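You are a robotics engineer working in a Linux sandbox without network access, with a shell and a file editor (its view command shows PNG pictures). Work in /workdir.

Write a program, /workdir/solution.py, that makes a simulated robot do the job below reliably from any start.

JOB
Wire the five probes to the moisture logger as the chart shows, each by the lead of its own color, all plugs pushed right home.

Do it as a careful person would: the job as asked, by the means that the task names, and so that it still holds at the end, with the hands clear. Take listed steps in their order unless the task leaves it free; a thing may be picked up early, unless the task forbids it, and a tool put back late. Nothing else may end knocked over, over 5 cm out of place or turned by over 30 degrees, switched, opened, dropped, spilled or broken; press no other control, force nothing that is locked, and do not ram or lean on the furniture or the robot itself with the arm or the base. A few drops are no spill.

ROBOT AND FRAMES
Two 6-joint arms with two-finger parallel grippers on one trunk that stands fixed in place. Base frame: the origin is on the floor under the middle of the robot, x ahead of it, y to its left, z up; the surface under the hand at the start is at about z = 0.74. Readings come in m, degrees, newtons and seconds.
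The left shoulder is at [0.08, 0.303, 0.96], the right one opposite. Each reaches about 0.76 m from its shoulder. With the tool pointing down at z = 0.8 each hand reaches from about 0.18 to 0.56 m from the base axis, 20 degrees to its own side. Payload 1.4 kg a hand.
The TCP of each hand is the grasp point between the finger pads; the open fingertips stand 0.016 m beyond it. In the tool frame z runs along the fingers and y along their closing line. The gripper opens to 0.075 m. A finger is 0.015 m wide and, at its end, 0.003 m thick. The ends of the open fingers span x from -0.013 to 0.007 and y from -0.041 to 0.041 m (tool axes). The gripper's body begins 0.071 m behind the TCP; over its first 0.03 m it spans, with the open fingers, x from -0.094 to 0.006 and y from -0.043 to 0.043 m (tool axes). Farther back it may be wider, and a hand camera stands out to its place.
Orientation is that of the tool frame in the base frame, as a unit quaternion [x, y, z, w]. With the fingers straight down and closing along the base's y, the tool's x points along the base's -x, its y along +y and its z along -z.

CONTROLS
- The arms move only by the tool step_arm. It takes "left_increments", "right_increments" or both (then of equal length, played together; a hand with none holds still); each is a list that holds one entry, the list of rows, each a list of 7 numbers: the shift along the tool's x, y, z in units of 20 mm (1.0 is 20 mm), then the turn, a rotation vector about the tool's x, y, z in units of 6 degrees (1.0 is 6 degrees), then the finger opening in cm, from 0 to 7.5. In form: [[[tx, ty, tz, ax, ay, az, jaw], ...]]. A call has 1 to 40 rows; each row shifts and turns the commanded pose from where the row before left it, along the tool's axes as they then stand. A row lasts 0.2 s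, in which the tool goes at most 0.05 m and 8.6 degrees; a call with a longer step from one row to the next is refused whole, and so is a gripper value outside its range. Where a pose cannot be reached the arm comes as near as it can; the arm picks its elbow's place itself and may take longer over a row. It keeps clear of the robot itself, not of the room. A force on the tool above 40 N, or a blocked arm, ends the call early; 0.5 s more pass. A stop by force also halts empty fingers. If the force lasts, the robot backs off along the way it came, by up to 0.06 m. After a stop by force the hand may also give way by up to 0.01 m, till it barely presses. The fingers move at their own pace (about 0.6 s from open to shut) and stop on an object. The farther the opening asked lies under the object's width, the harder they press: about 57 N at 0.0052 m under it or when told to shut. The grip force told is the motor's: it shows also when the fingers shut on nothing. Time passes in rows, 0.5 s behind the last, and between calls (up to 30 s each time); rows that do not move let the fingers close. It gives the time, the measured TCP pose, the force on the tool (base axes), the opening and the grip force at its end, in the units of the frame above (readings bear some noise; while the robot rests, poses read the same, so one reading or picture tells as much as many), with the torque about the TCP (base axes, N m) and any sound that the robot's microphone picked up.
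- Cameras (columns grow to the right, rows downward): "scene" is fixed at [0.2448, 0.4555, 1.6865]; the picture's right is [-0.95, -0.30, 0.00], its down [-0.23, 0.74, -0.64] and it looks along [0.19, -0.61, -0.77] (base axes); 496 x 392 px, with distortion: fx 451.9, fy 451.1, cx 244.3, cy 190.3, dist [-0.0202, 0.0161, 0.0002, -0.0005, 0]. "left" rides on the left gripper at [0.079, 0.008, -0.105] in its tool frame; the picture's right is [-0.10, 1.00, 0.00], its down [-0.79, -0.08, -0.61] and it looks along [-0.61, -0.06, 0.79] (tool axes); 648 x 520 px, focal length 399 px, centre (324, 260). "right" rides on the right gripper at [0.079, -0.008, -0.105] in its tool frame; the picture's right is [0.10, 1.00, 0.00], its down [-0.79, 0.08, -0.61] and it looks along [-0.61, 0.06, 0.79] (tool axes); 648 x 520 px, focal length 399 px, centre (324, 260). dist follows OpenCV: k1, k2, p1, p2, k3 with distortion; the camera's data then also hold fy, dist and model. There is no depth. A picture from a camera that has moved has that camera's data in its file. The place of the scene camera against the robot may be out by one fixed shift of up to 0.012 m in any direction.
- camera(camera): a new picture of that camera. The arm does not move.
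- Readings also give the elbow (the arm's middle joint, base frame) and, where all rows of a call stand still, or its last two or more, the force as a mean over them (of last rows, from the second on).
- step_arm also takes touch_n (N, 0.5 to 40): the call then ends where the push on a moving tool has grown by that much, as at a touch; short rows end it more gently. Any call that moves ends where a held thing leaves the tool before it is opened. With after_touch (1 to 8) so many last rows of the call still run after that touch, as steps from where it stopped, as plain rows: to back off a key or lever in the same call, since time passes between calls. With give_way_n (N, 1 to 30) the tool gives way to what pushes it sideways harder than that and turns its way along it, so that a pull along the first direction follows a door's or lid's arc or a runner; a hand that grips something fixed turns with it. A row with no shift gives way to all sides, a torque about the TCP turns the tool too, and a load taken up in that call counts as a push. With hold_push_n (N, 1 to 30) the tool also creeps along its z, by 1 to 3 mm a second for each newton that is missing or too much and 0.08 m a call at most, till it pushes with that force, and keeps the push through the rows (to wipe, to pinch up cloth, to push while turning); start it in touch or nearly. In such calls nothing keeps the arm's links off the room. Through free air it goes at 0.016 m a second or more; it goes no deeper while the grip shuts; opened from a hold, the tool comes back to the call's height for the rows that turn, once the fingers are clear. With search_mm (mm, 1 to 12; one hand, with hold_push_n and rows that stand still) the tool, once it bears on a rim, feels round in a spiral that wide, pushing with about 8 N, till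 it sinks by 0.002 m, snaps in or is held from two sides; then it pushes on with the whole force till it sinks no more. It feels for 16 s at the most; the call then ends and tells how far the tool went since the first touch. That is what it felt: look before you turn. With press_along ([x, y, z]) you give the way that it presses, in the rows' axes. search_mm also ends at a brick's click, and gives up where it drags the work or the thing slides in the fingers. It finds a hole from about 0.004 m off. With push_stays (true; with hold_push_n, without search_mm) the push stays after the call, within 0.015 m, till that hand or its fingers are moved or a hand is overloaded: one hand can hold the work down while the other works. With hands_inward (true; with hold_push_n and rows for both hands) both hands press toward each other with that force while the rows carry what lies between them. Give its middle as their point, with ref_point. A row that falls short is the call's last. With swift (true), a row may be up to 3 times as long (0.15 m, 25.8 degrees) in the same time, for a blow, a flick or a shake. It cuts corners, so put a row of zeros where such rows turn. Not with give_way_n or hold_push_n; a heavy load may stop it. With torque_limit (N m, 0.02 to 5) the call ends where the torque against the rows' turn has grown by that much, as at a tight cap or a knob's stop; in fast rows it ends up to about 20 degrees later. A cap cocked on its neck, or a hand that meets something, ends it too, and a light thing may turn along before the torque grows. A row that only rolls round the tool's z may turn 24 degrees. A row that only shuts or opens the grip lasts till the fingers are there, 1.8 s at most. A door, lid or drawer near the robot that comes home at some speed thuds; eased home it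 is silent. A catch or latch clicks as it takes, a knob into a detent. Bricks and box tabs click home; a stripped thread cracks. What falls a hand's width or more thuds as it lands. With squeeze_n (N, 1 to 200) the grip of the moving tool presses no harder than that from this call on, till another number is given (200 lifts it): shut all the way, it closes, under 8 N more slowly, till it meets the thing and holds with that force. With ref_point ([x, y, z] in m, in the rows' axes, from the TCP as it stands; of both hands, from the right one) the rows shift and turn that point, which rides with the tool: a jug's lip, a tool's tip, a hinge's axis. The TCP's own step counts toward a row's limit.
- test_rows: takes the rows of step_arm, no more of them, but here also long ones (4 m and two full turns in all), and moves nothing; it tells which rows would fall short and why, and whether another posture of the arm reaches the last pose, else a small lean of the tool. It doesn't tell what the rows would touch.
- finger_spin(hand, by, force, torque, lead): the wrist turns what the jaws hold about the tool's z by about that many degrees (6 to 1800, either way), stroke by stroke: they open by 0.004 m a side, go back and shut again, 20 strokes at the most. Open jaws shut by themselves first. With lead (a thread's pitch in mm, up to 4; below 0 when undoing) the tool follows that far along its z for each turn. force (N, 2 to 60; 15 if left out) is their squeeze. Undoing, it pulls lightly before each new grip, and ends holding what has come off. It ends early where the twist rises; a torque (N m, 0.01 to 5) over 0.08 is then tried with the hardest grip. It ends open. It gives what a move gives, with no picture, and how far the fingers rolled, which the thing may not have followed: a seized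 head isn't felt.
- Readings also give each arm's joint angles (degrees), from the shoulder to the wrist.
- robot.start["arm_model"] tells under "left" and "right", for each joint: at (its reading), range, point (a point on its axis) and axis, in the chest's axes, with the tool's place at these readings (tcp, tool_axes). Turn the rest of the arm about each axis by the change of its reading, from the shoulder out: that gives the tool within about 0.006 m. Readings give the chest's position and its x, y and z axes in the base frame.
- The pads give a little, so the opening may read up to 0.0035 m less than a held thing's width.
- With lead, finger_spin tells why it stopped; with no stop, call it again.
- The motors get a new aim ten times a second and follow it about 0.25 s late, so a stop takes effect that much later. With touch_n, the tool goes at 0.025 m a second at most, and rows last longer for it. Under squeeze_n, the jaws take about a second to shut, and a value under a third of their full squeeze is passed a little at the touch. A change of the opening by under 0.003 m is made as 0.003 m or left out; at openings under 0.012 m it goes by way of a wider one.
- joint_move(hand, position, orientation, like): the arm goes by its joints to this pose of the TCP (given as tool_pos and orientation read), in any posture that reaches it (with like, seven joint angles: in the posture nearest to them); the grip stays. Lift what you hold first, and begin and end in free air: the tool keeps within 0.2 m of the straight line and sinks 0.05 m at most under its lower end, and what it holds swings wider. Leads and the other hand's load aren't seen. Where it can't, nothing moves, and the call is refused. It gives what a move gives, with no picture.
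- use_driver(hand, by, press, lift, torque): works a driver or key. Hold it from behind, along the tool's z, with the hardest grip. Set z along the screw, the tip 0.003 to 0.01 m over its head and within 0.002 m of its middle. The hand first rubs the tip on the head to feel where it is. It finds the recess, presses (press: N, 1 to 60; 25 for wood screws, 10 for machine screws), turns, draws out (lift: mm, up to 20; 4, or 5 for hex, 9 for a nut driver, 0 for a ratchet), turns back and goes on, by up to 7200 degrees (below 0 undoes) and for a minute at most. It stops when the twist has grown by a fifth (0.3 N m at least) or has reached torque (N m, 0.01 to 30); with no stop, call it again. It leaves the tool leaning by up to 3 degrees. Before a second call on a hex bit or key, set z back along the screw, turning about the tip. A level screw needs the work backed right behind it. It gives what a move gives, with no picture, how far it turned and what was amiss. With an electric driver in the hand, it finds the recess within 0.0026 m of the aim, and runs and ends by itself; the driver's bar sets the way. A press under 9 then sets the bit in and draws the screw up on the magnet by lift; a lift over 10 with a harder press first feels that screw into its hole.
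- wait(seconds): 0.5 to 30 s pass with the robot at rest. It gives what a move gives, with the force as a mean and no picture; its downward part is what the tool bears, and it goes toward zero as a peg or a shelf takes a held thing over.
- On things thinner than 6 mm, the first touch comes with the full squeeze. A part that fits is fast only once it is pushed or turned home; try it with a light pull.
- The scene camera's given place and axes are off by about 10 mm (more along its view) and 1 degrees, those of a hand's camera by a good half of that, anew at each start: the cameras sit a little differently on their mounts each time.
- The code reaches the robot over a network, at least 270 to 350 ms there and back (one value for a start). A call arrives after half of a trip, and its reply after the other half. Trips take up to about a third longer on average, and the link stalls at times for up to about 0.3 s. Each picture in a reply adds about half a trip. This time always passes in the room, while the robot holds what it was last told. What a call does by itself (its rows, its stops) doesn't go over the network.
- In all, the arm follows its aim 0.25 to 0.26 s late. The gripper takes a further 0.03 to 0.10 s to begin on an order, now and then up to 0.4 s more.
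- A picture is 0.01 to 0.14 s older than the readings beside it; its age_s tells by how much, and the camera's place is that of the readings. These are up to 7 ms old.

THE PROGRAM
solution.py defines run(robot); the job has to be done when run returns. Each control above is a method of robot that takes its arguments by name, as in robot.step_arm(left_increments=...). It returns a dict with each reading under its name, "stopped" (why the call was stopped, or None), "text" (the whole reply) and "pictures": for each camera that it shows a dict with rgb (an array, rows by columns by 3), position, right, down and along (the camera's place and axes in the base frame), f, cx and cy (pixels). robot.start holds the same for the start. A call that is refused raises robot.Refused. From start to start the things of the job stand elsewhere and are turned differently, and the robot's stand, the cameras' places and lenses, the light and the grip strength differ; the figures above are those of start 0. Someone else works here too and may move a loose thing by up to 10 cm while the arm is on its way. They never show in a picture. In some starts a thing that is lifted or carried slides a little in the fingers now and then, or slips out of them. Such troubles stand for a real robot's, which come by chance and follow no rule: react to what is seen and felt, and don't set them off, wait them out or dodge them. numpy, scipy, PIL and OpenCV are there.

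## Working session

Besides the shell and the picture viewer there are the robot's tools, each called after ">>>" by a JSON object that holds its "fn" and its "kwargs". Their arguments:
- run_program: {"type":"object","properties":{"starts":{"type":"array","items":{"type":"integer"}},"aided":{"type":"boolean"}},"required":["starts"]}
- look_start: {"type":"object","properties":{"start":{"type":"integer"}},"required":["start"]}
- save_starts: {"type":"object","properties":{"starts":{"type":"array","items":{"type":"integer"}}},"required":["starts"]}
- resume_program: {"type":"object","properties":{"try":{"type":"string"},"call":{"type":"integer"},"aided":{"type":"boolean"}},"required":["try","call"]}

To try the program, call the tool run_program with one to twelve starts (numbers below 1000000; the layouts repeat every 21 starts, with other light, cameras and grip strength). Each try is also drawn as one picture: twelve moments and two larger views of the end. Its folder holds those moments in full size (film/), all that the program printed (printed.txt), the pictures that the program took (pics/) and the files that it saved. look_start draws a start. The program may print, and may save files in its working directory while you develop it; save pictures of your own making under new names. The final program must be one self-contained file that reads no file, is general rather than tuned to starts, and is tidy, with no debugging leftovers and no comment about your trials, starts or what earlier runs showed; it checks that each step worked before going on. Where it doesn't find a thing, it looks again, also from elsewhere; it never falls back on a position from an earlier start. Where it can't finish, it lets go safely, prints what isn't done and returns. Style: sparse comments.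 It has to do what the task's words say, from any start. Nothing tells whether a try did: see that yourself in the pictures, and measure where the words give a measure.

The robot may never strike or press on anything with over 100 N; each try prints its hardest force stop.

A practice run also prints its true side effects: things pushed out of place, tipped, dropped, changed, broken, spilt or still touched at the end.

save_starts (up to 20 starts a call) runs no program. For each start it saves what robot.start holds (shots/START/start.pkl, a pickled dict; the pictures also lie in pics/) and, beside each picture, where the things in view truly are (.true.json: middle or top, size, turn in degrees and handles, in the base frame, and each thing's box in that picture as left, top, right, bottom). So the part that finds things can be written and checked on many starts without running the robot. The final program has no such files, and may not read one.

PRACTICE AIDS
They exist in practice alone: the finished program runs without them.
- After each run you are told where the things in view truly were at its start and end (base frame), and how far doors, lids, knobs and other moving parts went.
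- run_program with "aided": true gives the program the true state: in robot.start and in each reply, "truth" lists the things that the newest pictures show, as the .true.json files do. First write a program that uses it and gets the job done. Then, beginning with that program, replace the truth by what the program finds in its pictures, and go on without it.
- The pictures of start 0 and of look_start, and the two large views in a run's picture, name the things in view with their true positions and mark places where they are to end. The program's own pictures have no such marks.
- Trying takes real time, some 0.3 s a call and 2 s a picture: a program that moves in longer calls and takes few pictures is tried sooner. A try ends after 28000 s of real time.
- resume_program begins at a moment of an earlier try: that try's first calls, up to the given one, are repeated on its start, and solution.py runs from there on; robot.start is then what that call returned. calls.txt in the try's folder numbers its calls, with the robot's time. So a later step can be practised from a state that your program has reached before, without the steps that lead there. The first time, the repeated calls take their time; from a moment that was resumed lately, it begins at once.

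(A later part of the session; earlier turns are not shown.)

```bash
cd /workdir && ls && wc -l src/*.py && cat build.sh && cat src/core.py src/dbg.py src/view.py
```

```text
build.sh
dev.py
dg.py
e1.py
e2.py
e3.py
e4.py
e5.py
e6.py
e7.py
e8.py
ecommon.py
ed.py
hs.py
kin.py
lg.py
m1.py
mont.py
obs.pkl
old
param
pics
runs
sh.py
shots
solution.py
src
start0
sv.py
t1.py
t10.py
t11.py
t12.py
t13.py
t14.py
t15.py
t16.py
t17.py
t18.py
t19.py
t2.out
t2.py
t20.py
t3.py
t4.py
t5.py
t6.py
t7.py
t8.py
t9.py
tr.py
v
  177 src/arm.py
  245 src/bench.py
  148 src/core.py
   65 src/dbg.py
   36 src/e20.py
  434 src/job.py
   89 src/motion0.py
  199 src/plan.py
  290 src/see.py
  133 src/view.py
 1816 total
#!/bin/bash
cd /workdir; cat src/core.py src/dbg.py src/view.py src/arm.py src/see.py src/bench.py src/plan.py src/job.py $@ > solution.py; python3 -c "import ast;ast.parse(open('solution.py').read())"
import collections
import functools
import itertools

import cv2
import numpy as np
from scipy.optimize import least_squares
from scipy.sparse.csgraph import dijkstra
from scipy.spatial import KDTree
from scipy.spatial.transform import Rotation as Rot

UP = np.array([0.0, 0.0, 1.0])
JOINTS = [0, 1, 3, 4, 5, 6]
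LAG_RISING = np.radians([0.24, 1.07, 0.72, 0.64, 0.66, 0.53])
LAG_FALLING = np.radians([-0.28, -1.06, -1.1, -0.68, -0.66, -0.58])
STIFFNESS = np.array([80.0, 80, 80, 10, 10, 10])
# A finger in sections along the tool's z: z, x of its sloping flank, thickness.
FINGER = [(0.016, -0.004, 0.003), (0.0, -0.016, 0.006), (-0.03, -0.042, 0.016), (-0.054, -0.094, 0.028)]
FINGERTIPS = np.array([[0.0024, -0.0411, 0.016], [0.0024, 0.0411, 0.016]])

TABLE, PORT_Z, PROBE_TOP, SOCKET_Z = 0.74, 0.7853, 0.79, 0.81
PORT_PITCH, PORT_RADIUS, PORT_SETBACK, SOCKET_RADIUS = 0.0454, 0.0095, 0.004, 0.014
PLUG_RADIUS, PLUG_HALF, PIN_RADIUS, PIN_LENGTH = 0.0065, 0.0142, 0.002, 0.014
MAP_CORNER, MAP_SIZE, MAP_CELL = np.array([0.1, -1.1]), (230, 550), 0.004
CORD_RADIUS, LEAD_LENGTH = 0.002, 0.53
PINCH, LEVER, HOVER, TRAVEL_Z = np.array([-0.001, 0.0, 0.0095]), 0.033, 0.06, 0.89
COLOURS = ("blue", "green", "yellow", "white", "red")
ENDS = ("port", "probe")

Grasp = collections.namedtuple("Grasp", "cost arm centre axis radius tilt opening which", defaults=[None] * 7)


def unit(v):
    v = np.asarray(v, float)
    return v / max(np.linalg.norm(v), 1e-12)


def norm(v):
    return float(np.linalg.norm(v))


def turn(v):
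    return cv2.Rodrigues(np.asarray(v, float))[0]


def turn_of(R):
    return Rot.from_matrix(R).as_rotvec()


def heading(deg):
    return np.array([np.cos(np.radians(deg)), np.sin(np.radians(deg)), 0.0])


def frame(z, x):
    """Axes with the given z and with x as near to the given one as can be."""
    z = unit(z)
    x = unit(x - np.dot(x, z) * z)
    return np.column_stack([x, np.cross(z, x), z])


def wrap(angle):
    return (angle + np.pi) % (2 * np.pi) - np.pi


def flat(v):
    return np.asarray(v, float) * [1, 1, 0]


def at_height(p, z):
    return flat(p) + UP * z


def lengths(v):
    return np.linalg.norm(v, axis=-1)


def circle(radius, count=36):
    angle = np.linspace(0, 2 * np.pi, count, endpoint=False)
    return radius * np.column_stack([np.cos(angle), np.sin(angle), 0 * angle])


def turns(axis, angles):
    return Rot.from_rotvec(np.multiply.outer(np.atleast_1d(angles), axis)).as_matrix()


class Kinematics:
    """A base yaw, three parallel pitch joints, a wrist yaw and a roll."""

    def __init__(self, start, side):
        model = start["arm_model"][side]
        chest = np.array(start["chest position"])
        self.at = np.radians(model["at"])[JOINTS]
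        self.range = np.radians(model["range"])[JOINTS]
        self.point = np.array(model["point"])[JOINTS] + chest
        self.axis = np.array([unit(model["axis"][k]) for k in JOINTS])
        self.tcp = np.array(model["tcp"]) + chest
        self.axes = Rot.from_matrix(np.array(model["tool_axes"]).T).as_matrix()
        wrist = self.point[5] + self.axis[5] * np.dot(self.point[4] - self.point[5], self.axis[5])
        self.wrist = self.axes.T @ (wrist - self.tcp)
        outward = np.cross(self.axis[1], UP)
        self.bearing = np.arctan2(outward[1], outward[0])
        chain = np.vstack([self.point[1:4], wrist]) - self.point[0]
        chain = chain @ outward - 1j * chain[:, 2]
        self.shoulder, self.links = chain[0], np.diff(chain)
        self.range[2] = self.at[2] - np.angle(self.links[1] / self.links[0]) + 0.16, self.range[2, 1] - 0.17
        self.range[4] += 0.2, -0.2
        self.pitch = np.arctan2(-self.axes[2, 2], self.axes[:, 2] @ outward)
        self.yaw = np.arcsin(self.axes[:, 2] @ self.axis[1])
        self.yaw_sign = np.sign(np.cross(self.axis[4], self.axes[:, 2]) @ self.axis[1])

    def forward(self, q):
        """The tool's position and axes, and a point on each joint's axis."""
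        R, t = np.eye(3), np.zeros(3)
        points = np.empty((6, 3))
        for i, d in enumerate(q - self.at):
            points[i] = R @ self.point[i] + t
            R = R @ turn(self.axis[i] * d)
            t = points[i] - R @ self.point[i]
        return R @ self.tcp + t, R @ self.axes, points

    def inverse(self, p, R):
        """Joint angles for one pose or many; NaN where the arm is too short."""
        single = np.ndim(R) == 2 and np.ndim(p) == 1
        R = np.reshape(R, (-1, 3, 3))
        w = p + R @ self.wrist - self.point[0]
        R = np.broadcast_to(R, (len(w), 3, 3))
        z = R[:, :, 2]
        bearing = np.arctan2(w[:, 1], w[:, 0])
        c, s = np.cos(bearing), np.sin(bearing)
        pitch = wrap(np.arctan2(-z[:, 2], z[:, 0] * c + z[:, 1] * s) - self.pitch)
        upper, fore, last = self.links
        span = np.hypot(w[:, 0], w[:, 1]) - 1j * w[:, 2] - self.shoulder - last * np.exp(1j * pitch)
        cosine = (abs(span) ** 2 - abs(upper) ** 2 - abs(fore) ** 2) / (2 * abs(upper * fore))
        elbow = np.arccos(np.clip(cosine, -1, 1)) - np.angle(fore / upper)
        lift = np.angle(span / (upper + fore * np.exp(1j * elbow)))
        yaw = (np.arcsin(np.clip(z[:, 1] * c - z[:, 0] * s, -1, 1)) - self.yaw) * self.yaw_sign
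        swivel = wrap(bearing - self.bearing)
        rest = (turns(UP, swivel) @ turns(self.axis[1], pitch) @ turns(self.axis[4], yaw)).transpose(0, 2, 1)
        roll = Rot.from_matrix(rest @ R @ self.axes.T).as_rotvec() @ self.axis[5]
        q = np.column_stack([swivel * self.axis[0, 2], lift, elbow, pitch - lift - elbow, yaw, roll])
        q = wrap(q + self.at)
        q[np.abs(cosine) > 1] = np.nan
        return q[0] if single else q

    def margin(self, q):
        """Degrees to the nearest joint stop; a straight elbow and a sideways wrist count as stops."""
        room = np.degrees(np.minimum(q - self.range[:, 0], self.range[:, 1] - q))
        return np.nan_to_num(room, nan=-99).min(axis=-1)


import os, pickle, time
np.set_printoptions(precision=1,suppress=True,linewidth=250)
_LOG=open('log.txt','w') if not globals().get('OFFLINE') else None
_N=[0,0]
RESUME=open('/workdir/param').read().strip() if not globals().get('OFFLINE') else ''
VIEWS=[]
TRUTH={}
def log(*a):
    print(*a,file=_LOG,flush=True)
class Spy:
    def __init__(s,robot): s.r=robot; s.start=robot.start; s.Refused=robot.Refused
    def __getattr__(s,name):
        def f(**k):
            _N[0]+=1
            r=getattr(s.r,name)(**k)
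            if name=='step_arm': _N[1]=_N[0]
            if name=='camera' and k['camera']!='scene':
                s.last=r; TRUTH['now']=r.get('truth',[]); TRUTH['pic']=r['pictures'][k['camera']]
            return r
        return f
def trace(x,reply=None):
    if reply is None:
        x.n=_N[0]; x.truth=TRUTH.get('now'); x.picture=TRUTH.get('pic')
        VIEWS.append(dict(n=x.n,side=x.arm.side,opening=x.opening,errors=x.arm.errors.copy(),truth=x.truth,q=x.q,held=x.held,picture={k:v for k,v in x.picture.items() if k!='rgb'}))
        log(f'#{_N[0]} pic',x.arm.side,'p',x.p*1000,'vs told',x.R.T@(x.arm.kin.forward(x.q)[0]-x.arm.told[0])*1000)
    else:
        extra=[l for l in reply['text'].split('\n') if not any(w in l[:24] for w in ('t:','_tool_pos','_orientation','_ft_','_opening','_finger','_joint','_elbow','chest','_mean','joints allow','stops so')) or l.startswith('stopped')]
        log(f'#{_N[0]}',x.side,'t',reply['t'],'p',1000*x.pose()[0],'lag',np.degrees(x.kin.inverse(*x.aim)-x.q),'F',np.array(reply[x.side+'_ft_force']),'open',round(x.opening*1000,1),reply[x.side+'_finger_force'],extra or '')
def dump(job):
    pickle.dump(dict(views=VIEWS,start={k:v for k,v in job.robot.start.items()},errors={a.side:a.errors for a in job.arms},mounts={a.side:a.mount for a in job.arms},bench={k:v for k,v in job.bench.__dict__.items()}),open('state.pkl','wb'))
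def true_plugs(view,colour):
    out=[]
    for t in view.truth or []:
        if t['name']==colour+' probe plug': out.append(t)
    return out
def true_held(view,colour):
    T=true_plugs(view,colour)
    if not T: return ''
    t=min(T,key=lambda t:norm(np.array(t['centre'])-view.p))
    return f"true {t['centre']} tilt {t['tilt']} yaw {t['yaw']}"
def checkpoint(job):
    log('CHECKPOINT',_N[1])
    pickle.dump(dict(start=dict(job.robot.start),n=_N[1],busy=job.busy and job.busy.side,bench=job.bench.__dict__,arms=[{k:v for k,v in a.__dict__.items() if k not in ('robot','kin')} for a in job.arms]),open(f'ck{_N[1]}.pkl','wb'))
def restore(robot):
    S=pickle.load(open(RESUME,'rb')); spy=Spy(robot); spy.start=S['start']; job=Job(spy); _N[0]=_N[1]=S['n']
    job.bench.__dict__.update(S['bench'])
    for a,d in zip(job.arms,S['arms']):
        a.__dict__.update(d)
        if a.side==S['busy']: job.busy=a
    return job
def true_alpha(view,colour):
    T=true_plugs(view,colour)
    if not T: return ''
    t=min(T,key=lambda t:norm(np.array(t['centre'])-view.p))
    A=np.arange(-30,130,0.5); ax=np.column_stack([np.sin(np.radians(A)),0*A,np.cos(np.radians(A))])
    tilt=np.degrees(np.arccos(-(ax@view.R.T)[:,2])); tilt=np.minimum(tilt,180-tilt); e=abs(tilt-t['tilt'])
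    k=[i for i in range(1,len(A)-1) if e[i]<=e[i-1] and e[i]<e[i+1] and e[i]<3]
    return 'TRUE '+'/'.join('%.0f'%A[i] for i in k)
def true_all(view,colour,job):
    T=view.truth or []
    lg=[t for t in T if 'logger' in t['name']]
    if lg and view.arm is job.nearest(job.bench.ports()[2]): TRUTH['off']=flat(job.bench.boxes()[0][0]-lg[0]['centre'])
    return 'TRUE '+' '.join(str((np.array(t['centre'])+TRUTH.get('off',0))*1000)+str(t['tilt']) for t in true_plugs(view,colour))


class View:
    """A picture of a hand camera, placed by that arm's calibration."""

    def __init__(self, picture, arm):
        self.arm, self.opening, self.held = arm, arm.opening, arm.held
        self.rgb = np.ascontiguousarray(picture["rgb"][..., :3])
        self.focal, self.centre = float(picture["f"]), np.array([picture["cx"], picture["cy"]], float)
        self.size = np.array(self.rgb.shape[1::-1])
        self.tone = np.log(cv2.GaussianBlur(self.rgb.astype(np.float32), (0, 0), 0.7) + 8)
        self.warm, self.cool = self.tone[..., 0] - self.tone[..., 1], self.tone[..., 2] - self.tone[..., 1]
        self.bright = self.tone.max(axis=2)
        self.table = (self.warm < -0.17) & (self.cool > -0.3) & (self.cool < 0.12)
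        self.level = np.median(self.bright[self.table]) if self.table.any() else 4.5
        R = camera_axes(picture) @ arm.mount[1].T
        self.q = arm.kin.inverse(np.array(picture["position"]) - R @ arm.mount[0], R)
        if np.isnan(self.q).any():
            self.q = arm.q
        self.place()

    def place(self):
        self.p, self.R = self.arm.pose(self.q)
        self.origin, self.axes = self.arm.eye(self.p, self.R)
        hidden = np.zeros(self.rgb.shape[:2], np.uint8)
        parts = [[(x, y, z) for x in (0.007, -0.094) for y in (-0.09, 0.09) for z in (-0.054, -0.1)]]
        for sign in (-1, 1):
            cuts = [[(x, sign * (self.opening / 2 + y), z) for x in (0.007, flank) for y in (0, thick + 0.002)]
                    for z, flank, thick in FINGER]
            parts += [a + b for a, b in zip(cuts, cuts[1:])]
        if self.held is not None:
            tip, axis = self.held
            ring = circle(1.0, 12) @ frame(axis, np.array([0.0, 1, 0])).T
            for radius, ends in ((PIN_RADIUS, (0, PIN_LENGTH)), (PLUG_RADIUS, (PIN_LENGTH, 0.06))):
                parts.append(np.vstack([tip - end * axis + radius * ring for end in ends]))
        for part in parts:
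            cv2.fillConvexPoly(hidden, cv2.convexHull(np.int32(self.project(self.p + np.array(part) @ self.R.T))), 1)
        self.free = cv2.dilate(hidden, np.ones((5, 5), np.uint8)) == 0

    def project(self, points):
        c = (points - self.origin) @ self.axes
        return c[..., :2] / np.maximum(c[..., 2:], 1e-3) * self.focal + self.centre

    def rays(self, uv):
        return (np.asarray(uv, float) - self.centre) / self.focal @ self.axes[:, :2].T + self.axes[:, 2]

    def on_plane(self, uv, z):
        d = self.rays(uv)
        return self.origin + d * (z - self.origin[2]) / np.minimum(d[..., 2:], -1e-3)

    def inside(self, uv, margin=0):
        return np.all((uv >= margin) & (uv < self.size - 1 - margin), axis=-1)

    def shows(self, points):
        uv = self.project(points)
        return self.inside(uv, 2) & (sample(self.free, uv) > 0.5)

    def shade(self, colour):
        """An image that is above zero where the picture has that colour."""
        warm, cool = self.warm, self.cool
        if colour == "white":
            terms = [0.2 - abs(warm), 0.2 - abs(cool + 0.04), self.bright - self.level - 0.2]
        else:
            terms = {"blue": [cool - 0.25], "green": [-cool - 0.3, -warm - 0.25], "red": [warm - 0.45, cool + 0.45],
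                     "yellow": [-cool - 0.42, warm + 0.2, 0.27 - warm],
                     "wood": [warm - 0.15, -cool - 0.15]}[colour]
        return np.min(terms, axis=0)

    def tint(self, colour):
        """An image that goes evenly from 0 on the table to about 1 on a lead of that colour."""
        if colour == "white":
            return 0.8 * (self.bright - self.level) + 1.2 * (self.warm + 0.37)
        if colour == "red":
            return (self.warm + 0.37) / 1.4
        return (self.cool + 0.06) / {"blue": 0.65, "green": -0.55, "yellow": -0.8}[colour]

    def from_above(self, z, cell=0.001):
        """Points of a level grid under the camera, and where each lies in the picture."""
        half = 1.25 * (self.origin[2] - z)
        steps = np.arange(-half, half, cell)
        points = np.dstack(np.meshgrid(steps, steps, [0.0], indexing="ij")) + at_height(self.origin, z)
        return points, self.project(points)


def camera_axes(picture):
    return Rot.from_matrix(np.column_stack([picture[k] for k in ("right", "down", "along")])).as_matrix()


def sample(image, uv):
    places = np.clip(uv, -9, 9999).astype(np.float32).reshape(-1, 2)
    grid = np.resize(places, (max(-(-len(places) // 1000), 1), 1000, 2))
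    out = cv2.remap(np.float32(image), grid, None, cv2.INTER_LINEAR, borderMode=cv2.BORDER_REPLICATE)
    return out.reshape((-1,) + image.shape[2:])[:len(places)].reshape(np.shape(uv)[:-1] + image.shape[2:])


def peaks(score, least, size):
    score = np.float32(score)
    return np.nonzero((score > least) & (score == cv2.dilate(score, np.ones((size, size), np.uint8))))


def hoop(*radii):
    n = max(radii)
    kernel = np.zeros((2 * n + 1, 2 * n + 1), np.uint8)
    for radius in radii:
        kernel[tuple(np.rint(circle(radius, 24)[:, :2].T + n).astype(int))] = 1
    return kernel


def fit_outline(view, image, outline, x, spread, reaches=(6, 3, 2), least=0.1):
    """Move a model until its outline lies on edges of the image.

    outline(x) gives points of the outline and points just outside them, where the image is lower;
    spread is how far each of the model's numbers may be off. Returns x and which points lie on an edge.
    """
    x = first = np.array(x, float)
    for reach in reaches:
        uv, outer = (view.project(points) for points in outline(x))
        normal = (outer - uv) / np.maximum(lengths(outer - uv), 1e-9)[:, None]
        steps = np.arange(-reach - 1, reach + 1.01, 0.5)
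        profile = sample(image, uv[:, None] + steps[:, None] * normal[:, None])
        drop = profile[:, :-4] - profile[:, 4:]
        weight = np.maximum(drop - 0.7 * drop.max(axis=1, keepdims=True), 0) ** 2 + 1e-12
        weight *= np.abs(np.arange(drop.shape[1]) - drop.argmax(axis=1)[:, None]) <= 3
        shift = weight @ steps[2:-2] / weight.sum(axis=1)
        seen = (drop.max(axis=1) > least) & view.inside(uv, 3)
        edge = np.sum(uv * normal, axis=1) + shift

        def misses(y):
            return np.sum(view.project(outline(y)[0]) * normal, axis=1) - edge

        x = least_squares(lambda y: np.r_[misses(y)[seen], (y - first) / spread], x, x_scale=spread,
                          loss="cauchy", f_scale=max(0.6, reach / 4), max_nfev=12).x
    return x, seen & (np.abs(misses(x)) < 1.0)
```

```bash
cd /workdir && cat src/arm.py
```

```text
class Arm:
    """One arm. Its poses are true ones: the readings as corrected by the calibration."""

    def __init__(self, robot, side):
        self.robot, self.side = robot, side
        self.sign = 1 if side == "left" else -1
        self.kin = Kinematics(robot.start, side)
        self.base = flat(self.kin.point[0])
        self.errors, self.snapped = np.zeros(12), False
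        self.read(robot.start)
        self.aim = self.told
        self.jaw, self.mount, self.held, self.tether = 7.5, None, None, None

    def read(self, reply):
        side = self.side
        self.told = np.array(reply[side + "_tool_pos"]), Rot.from_quat(reply[side + "_orientation"]).as_matrix()
        self.q = self.kin.inverse(*self.told)
        if np.isnan(self.q).any():
            self.q = np.radians(reply[side + "_joint angles"])[JOINTS]
        self.opening = reply[side + "_opening"]
        self.snapped = self.snapped or "snap" in reply["text"]

    def pose(self, q=None):
        return self.kin.forward((self.q if q is None else q) + self.errors[:6])[:2]

    def eye(self, p, R):
        return p + R @ (self.mount[0] + self.errors[6:9]), R @ turn(self.errors[9:]) @ self.mount[1]

    def joints(self, p, R):
        return self.kin.inverse(p, R) - self.errors[:6]

    def margin(self, p, R):
        return self.kin.margin(self.joints(p, R))

    def upright(self, p, toward, lean=0.0):
        """Fingers down, the camera to one side, then leant so that the fingers point away from the base."""
        return turn(np.cross(unit(flat(p) - self.base), UP) * np.radians(lean)) @ frame(-UP, toward)

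    def look(self):
        picture = self.robot.camera(camera=self.side)["pictures"][self.side]
        if self.mount is None:
            p, R = self.told
            self.mount = R.T @ (picture["position"] - p), R.T @ camera_axes(picture)
        view = View(picture, self)
        self.q = view.q
        trace(view)
        return view

    def play(self, track, rest=2, **options):
        """Command a row of joint angles, as finely as the rows ask. False if the arm was stopped."""
        poses, last = [], self.kin.inverse(*self.aim)
        for q in track:
            probe = [self.kin.forward(last + (q - last) * u)[:2] for u in np.linspace(0, 1, 9)]
            need = max(max(norm(b[0] - a[0]) / 0.036, np.degrees(norm(turn_of(a[1].T @ b[1]))) / 7)
                       for a, b in zip(probe, probe[1:]))
            count = max(int(np.ceil(8 * need)), 1)
            poses += [self.kin.forward(last + (q - last) * k / count)[:2] for k in range(1, count + 1)]
            last = q
        poses += (poses[-1:] or [self.aim]) * rest
        for k in range(0, len(poses), 40):
            rows = []
            for p, R in poses[k:k + 40]:
                shift, spin = self.aim[1].T @ (p - self.aim[0]), np.degrees(turn_of(self.aim[1].T @ R))
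                rows.append([float(v) for v in (*shift / 0.02, *spin / 6, self.jaw)])
                self.aim = p, R
            reply = self.robot.step_arm(**{self.side + "_increments": [rows]}, **options)
            self.read(reply)
            trace(self, reply)
            if reply["stopped"] or "out of reach" in reply["text"]:
                self.settle()
                return False
        return True

    def settle(self):
        """Make the commanded pose known again after a call that ended early."""
        p, R = self.aim = self.told
        try:
            self.read(self.robot.joint_move(hand=self.side, position=p.tolist(),
                                            orientation=Rot.from_matrix(R).as_quat().tolist()))
        except self.robot.Refused:
            pass

    def leading(self, track):
        """The aims that bring the joints, which lag by their friction, along a track."""
        aims, q, aim = [], self.q, self.kin.inverse(*self.aim)
        for target in track:
            moves = np.abs(target - q) > np.radians(0.08)
            aim = np.where(moves, target + np.where(target > q, LAG_RISING, LAG_FALLING), aim)
            q = np.where(moves, target, q)
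            aims.append(aim)
        return aims

    def line(self, start, end, step):
        (p0, R0), (p1, R1) = start, end
        spin = turn_of(R0.T @ R1)
        count = int(np.ceil(max(norm(p1 - p0) / step, np.degrees(norm(spin)) / 6, 1)))
        return [(p0 + (p1 - p0) * k / count, R0 @ turn(spin * k / count)) for k in range(1, count + 1)]

    def follow(self, poses, rest=2):
        track = [self.joints(*pose) for pose in poses]
        return self.play(self.leading([q for q in track if self.kin.margin(q) > -3]), rest)

    def move(self, p, R=None, step=0.025, rest=2):
        now = self.pose()
        return self.follow(self.line(now, (p, now[1] if R is None else R), step), rest)

    def swing(self, p, R, rest=3):
        return self.play(self.leading([self.joints(p, R)]), rest)

    def travel(self, p, R):
        """Go up, across above all that stands on the table, and down; higher where a held lead would hang slack."""
        def raised(p, R):
            rise = max(TRAVEL_Z - hand_at(p, R, self.opening)[:, 2].min(), 0)
            lifts = [rise]
            if self.tether is not None:
                other, span = self.tether
                taut = other[2] + np.sqrt(max(span ** 2 - norm(flat(p - other)) ** 2, 0))
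                lifts = np.linspace(max(min(taut, 1.06) - p[2], rise), rise, 4)
            inward = unit(self.base - flat(p))
            places = np.array([p + lift * UP + k * rise * inward for k in np.arange(0, 1.01, 0.1) for lift in lifts])
            return places[np.minimum(self.margin(places, R), 2).argmax()], R

        now = self.pose()
        first, last = raised(*now), raised(p, R)
        track = np.linspace(self.joints(*first), self.joints(*last), 40)
        if np.isnan(track).any():
            return False
        count = np.degrees(np.abs(track[-1] - track[0]) * [1.5, 1.5, 1.5, 1, 1, 1]).max() / 6
        across = [raised(*self.pose(q)) for q in np.linspace(track[0], track[-1], int(count) + 2)[1:]]
        return self.follow(self.line(now, first, 0.03) + across + self.line(last, (p, R), 0.025))

    def inch(self, step, rest=2):
        """Turn joints by small angles against their friction; the others get an aim that leaves them where they are."""
        lag = np.where(step > 0, LAG_RISING, LAG_FALLING)
        lead = (self.kin.inverse(*self.aim) - self.q) / lag
        lead = lag * np.where(lead > 0.4, np.minimum(lead, 2), 0.9)
        return self.play([self.q + np.where(abs(step) > 0.001, step + lead, (LAG_RISING + LAG_FALLING) / 2)], rest)

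    def tip(self):
        p, R = self.pose()
        return p + R @ self.held[0]

    def jacobian(self):
        p, R, points = self.kin.forward(self.q)
        axes = np.array([turn_of(self.kin.forward(self.q + 1e-3 * step)[1] @ R.T) for step in np.eye(6)]) / 1e-3
        return np.cross(axes, p + R @ self.held[0] - points).T

    def rise(self, height):
        """Move the held tip up or down by the shoulder alone, along an arc that friction cannot bend."""
        z = self.tip()[2]
        self.inch(np.eye(6)[1] * height / self.jacobian()[2, 1])
        return self.tip()[2] - z

    def steer(self, target):
        """Move the held tip by the wrist alone onto the shoulder's arc through the target."""
        for _ in range(4):
            step, jacobian = np.zeros(6), self.jacobian()
            step[3:5] = np.linalg.solve(jacobian[:, [1, 3, 4]], target - self.tip())[1:]
            if norm(jacobian @ step) < 0.0004:
                break
            self.inch(np.clip(step, -0.04, 0.04))

    def press(self, force, rows=1, q=None):
        """Aim the joints so far beyond where they stand that the held tip bears with this force."""
        spring = force @ self.jacobian() / STIFFNESS
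        q = self.q if q is None else q
        aim = q + spring + np.clip(2 * spring + 10 * (q - self.q), LAG_FALLING, LAG_RISING)
        return self.play(np.linspace(self.kin.inverse(*self.aim), aim, rows + 1)[1:], 1)

    def grip(self, jaw, rest=1, **options):
        self.jaw = jaw
        return self.play([], rest, **options)

    def holds(self, radius):
        return abs(self.opening - 2 * radius + 0.001) < 0.0022
```

```bash
cd /workdir && cat src/see.py
```

```text
def find_fingertips(views):
    """The pixels of the open fingertips: what is never table in any of the pictures is finger."""
    warm = np.min([cv2.GaussianBlur(view.warm, (0, 0), 0.8) for view in views], axis=0)
    tips = []
    for left, root in ((150, 130), (370, 470)):
        part = warm[150:300, left:left + 130]
        mask = np.uint8(part > (np.median(part[:15]) + np.median(warm[310:340, root:root + 30])) / 2)
        count, labels, stats, _ = cv2.connectedComponentsWithStats(
            cv2.morphologyEx(mask, cv2.MORPH_OPEN, np.ones((3, 3))))
        if count < 2:
            return None
        v, u = np.nonzero(labels == 1 + stats[1:, 4].argmax())
        tips.append([left + u[v < v.min() + 5].mean(), 150 + v.min()])
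    tips = np.array(tips)
    return tips if tips[:, 1].min() > 152 and 180 < norm(tips[0] - tips[1]) < 285 else None


def find_rings(view):
    """The pixels of the middles of the free ports: grey discs on black."""
    points, uv = view.from_above(PORT_Z)
    grey = view.tone.mean(axis=2)
    plan = sample(grey, uv)
    score = cv2.erode(plan * view.shows(points), hoop(6)) - cv2.dilate(plan, hoop(13))
    found = []
    for centre in points[peaks(cv2.GaussianBlur(score, (0, 0), 1), 0.2, 15)]:
        def outline(x):
            stretch = np.array([[1 + x[2], x[4], 0], [x[4], 1 + x[3], 0], [0, 0, 1]])
            return [centre + flat(x[:3]) + circle(PORT_RADIUS * k) @ stretch for k in (1, 1.01)]

        x, good = fit_outline(view, grey, outline, np.zeros(5), np.array([0.005, 0.005, 0.2, 0.2, 0.1]), (4, 2))
        if good.mean() > 0.75:
            found.append(view.project(centre + flat(x[:3])))
    return np.reshape(found, (-1, 2))


def find_sockets(view):
    """The colour and the pixel of each free socket: an evenly coloured disc with a dark hole."""
    points, uv = view.from_above(SOCKET_Z)
    plan = sample(view.bright, uv)
    low, high = cv2.erode(plan, hoop(6, 10)), cv2.dilate(plan, hoop(6, 10))
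    depth = np.maximum(low - cv2.GaussianBlur(plan, (0, 0), 0.8), 0) * (high - low < 0.3) * view.shows(points)
    found = []
    for i, j in zip(*peaks(depth, 0.12, 15)):
        rim = view.project(points[i, j] + circle(0.008, 12))
        colours = [c for c in COLOURS if np.mean(sample(view.shade(c), rim) > 0) > 0.8]
        near = np.s_[max(i - 3, 0):i + 4, max(j - 3, 0):j + 4]
        if colours:
            found.append((colours[0], np.average(uv[near].reshape(-1, 2), axis=0, weights=depth[near].ravel())))
    return found


def row_of_ports(points):
    """Which of the points are five in a row at the ports' pitch, from the robot's left to its right."""
    for first, last in itertools.permutations(points, 2):
        if first[1] > last[1] and abs(norm(last - first) / (4 * PORT_PITCH) - 1) < 0.15:
            gaps = lengths(np.linspace(first, last, 5)[:, None] - points)
            if gaps.min(axis=1).max() < 0.006:
                return gaps.argmin(axis=1)
    return None


def marks_on(view, centre, axis, along, across=(0,)):
    """Pixels of a grid, given in mm along and across rods, as these face the camera."""
    side = np.cross(axis, centre - view.origin)
    side /= lengths(side)[..., None]
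    grid = np.array(list(itertools.product(along, across))) / 1000
    return view.project(centre[..., None, :] + grid[:, :1] * axis[..., None, :] + grid[:, 1:] * side[..., None, :])


def plug_likeness(view, colour, centre, axis):
    """How well the body of a plug at each of these poses fills a patch of its colour: up to 2."""
    tint = view.tint(colour)
    core = marks_on(view, centre, axis, (-10, -5, 0, 5, 10))
    full = np.maximum(sample(tint, core).mean(axis=-1, keepdims=True), 0.6)

    def share(along, across):
        return np.clip(3 * sample(tint, marks_on(view, centre, axis, along, across)) / full - 1, 0, 1).mean(axis=-1)

    body = share((-12, -6, 0, 6, 12), (-4.5, 0, 4.5)) * np.minimum(
        1.6 * np.mean(sample(view.shade(colour), core) > 0, axis=-1), 1)
    return body + 0.5 * (1 - share((-10, 0, 10), (-9, 9))) + 0.5 * (1 - share((-19, 19), (-5, 5)))


def cylinder_outline(view, centre, axis, radius, half, ends=(-1, 1)):
    sight = centre - view.origin
    across = unit(np.cross(axis, sight))
    bulge = np.cross(axis, across) * np.sign(sight @ axis)
    edge = [(centre + s * half * axis + k * radius * across, k * across)
            for s in np.linspace(-0.85, 0.85, 8) for k in (-1, 1)]
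    edge += [(centre + k * half * axis + radius * (np.cos(a) * across + k * np.sin(a) * bulge), k * axis)
             for a in np.radians(np.linspace(40, 140, 8)) for k in ends]
    points, outward = np.array(edge).transpose(1, 0, 2)
    return points, points + 1e-4 * outward


def find_plugs(view, colour, bench, z=TABLE + PLUG_RADIUS):
    """The middle, the heading of the pin and the score of each plug that lies level at that height."""
    tint = view.tint(colour)
    width = cv2.distanceTransform(np.uint8((view.shade(colour) > -0.05) & (tint > 0.45)), cv2.DIST_L2, 5)
    v, u = peaks(width * view.free, 2, 3)
    points = view.on_plane(np.column_stack([u, v]), z)
    depth = (points - view.origin) @ view.axes[:, 2]
    radius = width[v, u] * depth / view.focal
    points = points[(radius > 0.0036) & (radius < 0.016) & (depth < 0.5) & bench.in_sight(view, points)][:1500]
    axes = circle(1.0, 36)
    centres = points[:, None, None] + np.array([-0.005, 0, 0.005])[:, None, None] * axes
    centres, axes = centres.reshape(-1, 3), np.broadcast_to(axes, centres.shape).reshape(-1, 3)
    score = plug_likeness(view, colour, centres, axes)
    centres, axes, score = centres[score > 1.5], axes[score > 1.5], score[score > 1.5]
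    relief, body, pin = (sample(view.bright, marks_on(view, centres, axes, along))
                         for along in ((-22, -20, -18), (-5, 0, 5), (20, 22, 24)))
    score += 0.5 * np.clip((np.minimum(body.mean(axis=1), pin.mean(axis=1)) - relief.min(axis=1)) / 0.8, 0, 1)
    if colour == "white":
        score -= np.maximum(0.4 - sample(view.table, marks_on(view, centres, axes, (-15, 0, 15), (-13, 13))).mean(axis=1), 0)
    found = []
    while len(score) and score.max() > 2.2 and len(found) < 4:
        centre, axis = centres[score.argmax()], axes[score.argmax()]

        def plug(x):
            return centre + flat(x[:3]) + x[3] * (view.origin - centre) / (view.origin - centre)[2], turn(UP * x[2]) @ axis

        x, good = fit_outline(view, np.clip(tint, 0.1, 0.9),
                              lambda x: cylinder_outline(view, *plug(x), PLUG_RADIUS, PLUG_HALF),
                              np.zeros(4), np.array([0.003, 0.003, 0.15, 0.006]), (5, 3, 2))
        if good.mean() > 0.36 and view.shows(centre + np.outer([-0.022, 0, 0.022], axis)).all():
            found.append((centre + flat(x[:3]), plug(x)[1], score.max(), good.mean()))
        offset = centres - centre
        score[(abs(offset @ axis) < 0.028) & (abs(offset @ np.cross(UP, axis)) < 0.01)] = 0
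    return found


def find_cord(view, colour, bench):
    """Rows of: a point of a cord on the table, its direction there, and the width of bare table on both sides."""
    tint = view.tint(colour)
    v, u = np.nonzero((view.shade(colour) > -0.05) & (tint > 0.4) & view.free)
    points = view.on_plane(np.column_stack([u, v]), TABLE + 0.002)
    order = np.argsort(-tint[v, u])
    points = points[order][np.unique(np.rint(points[order] / 0.004), axis=0, return_index=True)[1]]
    points = points[((points - view.origin) @ view.axes[:, 2] < 0.5) & bench.in_sight(view, points)]
    centres, axes = np.broadcast_arrays(points[:, None], circle(1.0, 36)[:18])
    line = sample(tint, marks_on(view, centres, axes, (-8, -4, 0, 4, 8))).mean(axis=-1)
    line -= np.maximum(sample(tint, marks_on(view, centres, axes, (-4, 0, 4), (-5, 5))), 0).mean(axis=-1)
    axes = axes[np.arange(len(points)), line.argmax(axis=1)]
    steps = np.arange(7, 24, 2)
    bare = sample(view.table, marks_on(view, points, axes, (-5, 5), np.r_[steps, -steps])) > 0.5
    room = 0.005 + 0.002 * np.cumprod(bare.reshape(len(points), 4, len(steps)).all(axis=1), axis=1).sum(axis=1)
    keep = (line.max(axis=1) > 0.35) & (room > 0.008)
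    return np.column_stack([points, axes, room])[keep]


def merge_plugs(views, colour, bench):
    """The plugs that these pictures agree on, the surest first."""
    seen = [(centre, axis, (score - 2.1) * (0.3 + edges) * (unit(view.origin - centre)[2] / norm(view.origin - centre)) ** 2)
            for view in views for centre, axis, score, edges in find_plugs(view, colour, bench)]
    centres, axes, weights = (np.array(part) for part in zip(*seen)) if seen else np.zeros((3, 0))
    plugs = []
    while weights.any() and len(plugs) < 2:
        close = lengths(centres[:, None] - centres) < 0.012
        group = close[(close @ weights).argmax()]
        best = (weights * group).argmax()
        plugs.append((centres[best], axes[best] * np.sign((weights * group) @ axes @ axes[best])))
        weights[group] = 0
    return plugs


def trace_cord(bench, colour):
    """The points of the cord that hang together with its loose plugs, and the way from each to the nearest tip."""
    plugs, cord = bench.plugs[colour], bench.cords[colour]
    for centre, axis in itertools.chain(*bench.plugs.values()):
        cord = cord[lengths(cord[:, :3] - centre - 0.003 * axis) > 0.03]
    if not plugs:
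        return cord[:0], np.zeros(0)
    nodes = np.vstack([centre - 0.024 * axis for centre, axis in plugs] + [cord[:, :3]])
    gaps = lengths(nodes[:, None] - nodes)
    way = dijkstra(np.where(gaps < 0.025, gaps, 0), indices=range(len(plugs)), min_only=True)[len(plugs):]
    return cord[way < 0.45], way[way < 0.45] + 0.052


def read_chart(view):
    """The index of each colour's port. The rows run from port 1 down to port 5, each led by a disc of its colour."""
    coloured, discs = [colour for colour in COLOURS if colour != "white"], []
    for colour in coloured:
        width = cv2.distanceTransform(np.uint8((view.shade(colour) > 0) & view.free), cv2.DIST_L2, 5)
        v, u = peaks(cv2.GaussianBlur(width, (0, 0), 1.5), 5, 15)
        discs.append(sorted(zip(u, v, width[v, u]), key=lambda disc: -disc[2])[:5])
    best = -np.inf, None
    for choice in map(np.array, itertools.product(*discs)):
        rays, radius = view.rays(choice[:, :2]), choice[:, 2].mean()
        order = np.argsort(-rays[:, 2] / lengths(rays))
        for gap in range(5) if choice[:, 2].min() > 0.75 * radius else ():
            rows = np.delete(np.arange(5), gap)
            step, first = np.polyfit(rows, choice[order, :2], 1)
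            if lengths(first + np.outer(rows, step) - choice[order, :2]).max() < 0.3 * radius < norm(step) / 7 < radius / 2:
                white = sample(view.tone.min(axis=2), first + gap * step + circle(0.5 * radius, 12)[:, :2]).min()
                if white > best[0]:
                    best = white, {"white": gap, **{coloured[k]: int(row) for k, row in zip(order, rows)}}
    return best[1]


def held_likeness(view, colour, centre, axis):
    """How well the edges of the body, the strain relief and the pin lie on edges of the picture."""
    across = np.cross(axis, centre - view.origin)
    across /= lengths(across)[:, None]
    near = np.cross(axis, across)

    def drop(image, inner, outer, angles):
        marks = [(a, r * np.cos(t), r * np.sin(t)) for a, r in (inner, outer) for t in np.radians(angles)]
        values = sample(image, view.project(centre[:, None] + np.array(marks) / 1000 @ np.stack([axis, near, across], axis=1)))
        return values[:, :len(angles)] - values[:, len(angles):]

    tint, light = np.clip(view.tint(colour), 0, 1), np.log(np.exp(view.bright) - 5)
    edges = [(tint, (13.5, 6.5), (14.9, 6.5), (-50, -30, -10, 10, 30, 50), 0.4, 3),
             (light, (-13.8, 4.5), (-14.8, 3.6), (-50, -25, 0, 25, 50), 0.7, 2),
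             (light, (-24.2, 2.3), (-22.8, 2.6), (-90, -60, -30, 0, 30, 60, 90), 0.7, 1.5)]
    edges += [(tint, (a, 6), (a, 7), (-90, 90), 0.4, 0.7) for a in (-8, 0, 6, 12)]
    edges += [(light, (a, r + 0.5), (a, r - 0.5), (-90, 90), 0.7, 0.5) for a, r in ((-19, 3.3), (-22.5, 2.8))]
    score = sum(weight * np.tanh(drop(*edge) / scale).mean(axis=1) for *edge, scale, weight in edges)
    pin = np.hstack([drop(view.tone, *edge) for edge in (((28, 0), (29.4, 0), (0,)), ((27.2, 1), (28.3, 1.8), (-90, 90)),
                                                         ((25, 1.5), (25, 2.5), (-90, 90)))])
    return score + 1.5 * np.tanh(lengths(pin) / 0.4).mean(axis=1)


def find_held(view, colour, least, most):
    """The tip and the axis, in the tool's axes, of a plug held between these angles to the fingers, or None."""
    def plugs(x):
        axis = np.column_stack([np.sin(x[:, 0]), 0 * x[:, 0], np.cos(x[:, 0])])
        return PINCH + x[:, 1:2] * axis + x[:, 2:] * [0, 1, 0], axis

    def best(likeness, *ranges):
        x = np.array(list(itertools.product(*ranges)))
        centre, axis = plugs(x)
        score = likeness(view, colour, view.p + centre @ view.R.T, axis @ view.R.T)
        return x[score > score.max() - 0.02].mean(axis=0), score.max()

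    angles, shifts = np.radians(np.arange(least, most + 1)), np.arange(-0.009, 0.012, 0.0003)
    x, filled = best(plug_likeness, angles[::4], shifts[::3], [0])
    score = 0
    if filled < 1.4:
        log('  not held', filled, true_alpha(view, colour))
        return None
    for _ in range(2 * (least < 55)):
        x, _ = best(held_likeness, x[:1], x[1:2], np.linspace(-0.0015, 0.0015, 21))
        x, score = best(held_likeness, angles, shifts, x[2:])
    (centre,), (axis,) = plugs(x[None])
    log('  held', view.n, colour, 'alpha', np.degrees(x[0]).round(1), x[1:3] * 1000, 'filled', filled.round(2), 'score', np.round(score, 1), true_alpha(view, colour))
    return (centre + (PLUG_HALF + PIN_LENGTH) * axis, axis) if score > 6.5 or least > 55 else held_at(90)


def angle_of(plug):
    return np.degrees(np.arctan2(plug[1][0], plug[1][2]))


def level_grid(centre, yaw, half, cell):
    a, b = np.meshgrid(*(np.arange(-round(h / cell), round(h / cell) + 1) * cell for h in half), indexing="ij")
    return centre + a[..., None] * heading(yaw) + b[..., None] * heading(yaw + 90)


def pattern(view, points):
    """The fine detail that a picture shows on a level grid, and how far each place of it counts."""
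    plan = sample(view.tone, view.project(points))
    seen = cv2.GaussianBlur(np.float32(cv2.erode(np.uint8(view.shows(points)), np.ones((9, 9)))), (0, 0), 1.5)
    return (cv2.GaussianBlur(plan, (0, 0), 1) - cv2.GaussianBlur(plan, (0, 0), 2.5)) * seen[..., None], seen


def match(wide, patch):
    """How well a pattern fits in a wider one, and by how many cells it then lies off the middle."""
    def product(a, b):
        return cv2.matchTemplate(np.float32(a), np.float32(b), cv2.TM_CCORR)

    energy = np.sum(patch[0] ** 2, axis=2)
    shared = product(wide[1] ** 2, energy) + 0.1 * energy.sum()
    score = product(wide[0], patch[0]) / np.sqrt(shared * (abs(product(np.sum(wide[0] ** 2, axis=2), patch[1] ** 2)) + 0.1 * shared))
    i, j = np.add(np.unravel_index(score[1:-1, 1:-1].argmax(), np.subtract(score.shape, 2)), 1)
    fine = [np.clip((c - a) / max(4 * b - 2 * a - 2 * c, 1e-9), -1, 1) for a, b, c in (score[i - 1:i + 2, j], score[i, j - 1:j + 2])]
    return score[i, j], np.array([i, j]) + fine - np.array(score.shape) // 2


def find_hole(view, guess, reach):
    """The middle of the dark spot nearest to the guess, on the guess's level, or None."""
    points = level_grid(guess, 0, (reach + 0.004,) * 2, 0.0003)
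    plan = cv2.GaussianBlur(sample(view.bright, view.project(points)), (0, 0), 1)
    seen = cv2.erode(np.uint8(view.shows(points)), hoop(9)) * (lengths(points - guess) < reach)
    depth = (cv2.erode(plan, hoop(9)) - cv2.dilate(plan, hoop(1, 3))) * seen
    if depth.max() < 0.25:
        return None
    near = lengths(points - points[np.unravel_index(depth.argmax(), depth.shape)]) < 0.0028
    dark = np.maximum(np.median(plan[near]) / 2 + plan[near].min() / 2 + 0.1 - plan[near], 0)
    return np.average(points[near], axis=0, weights=dark)
```

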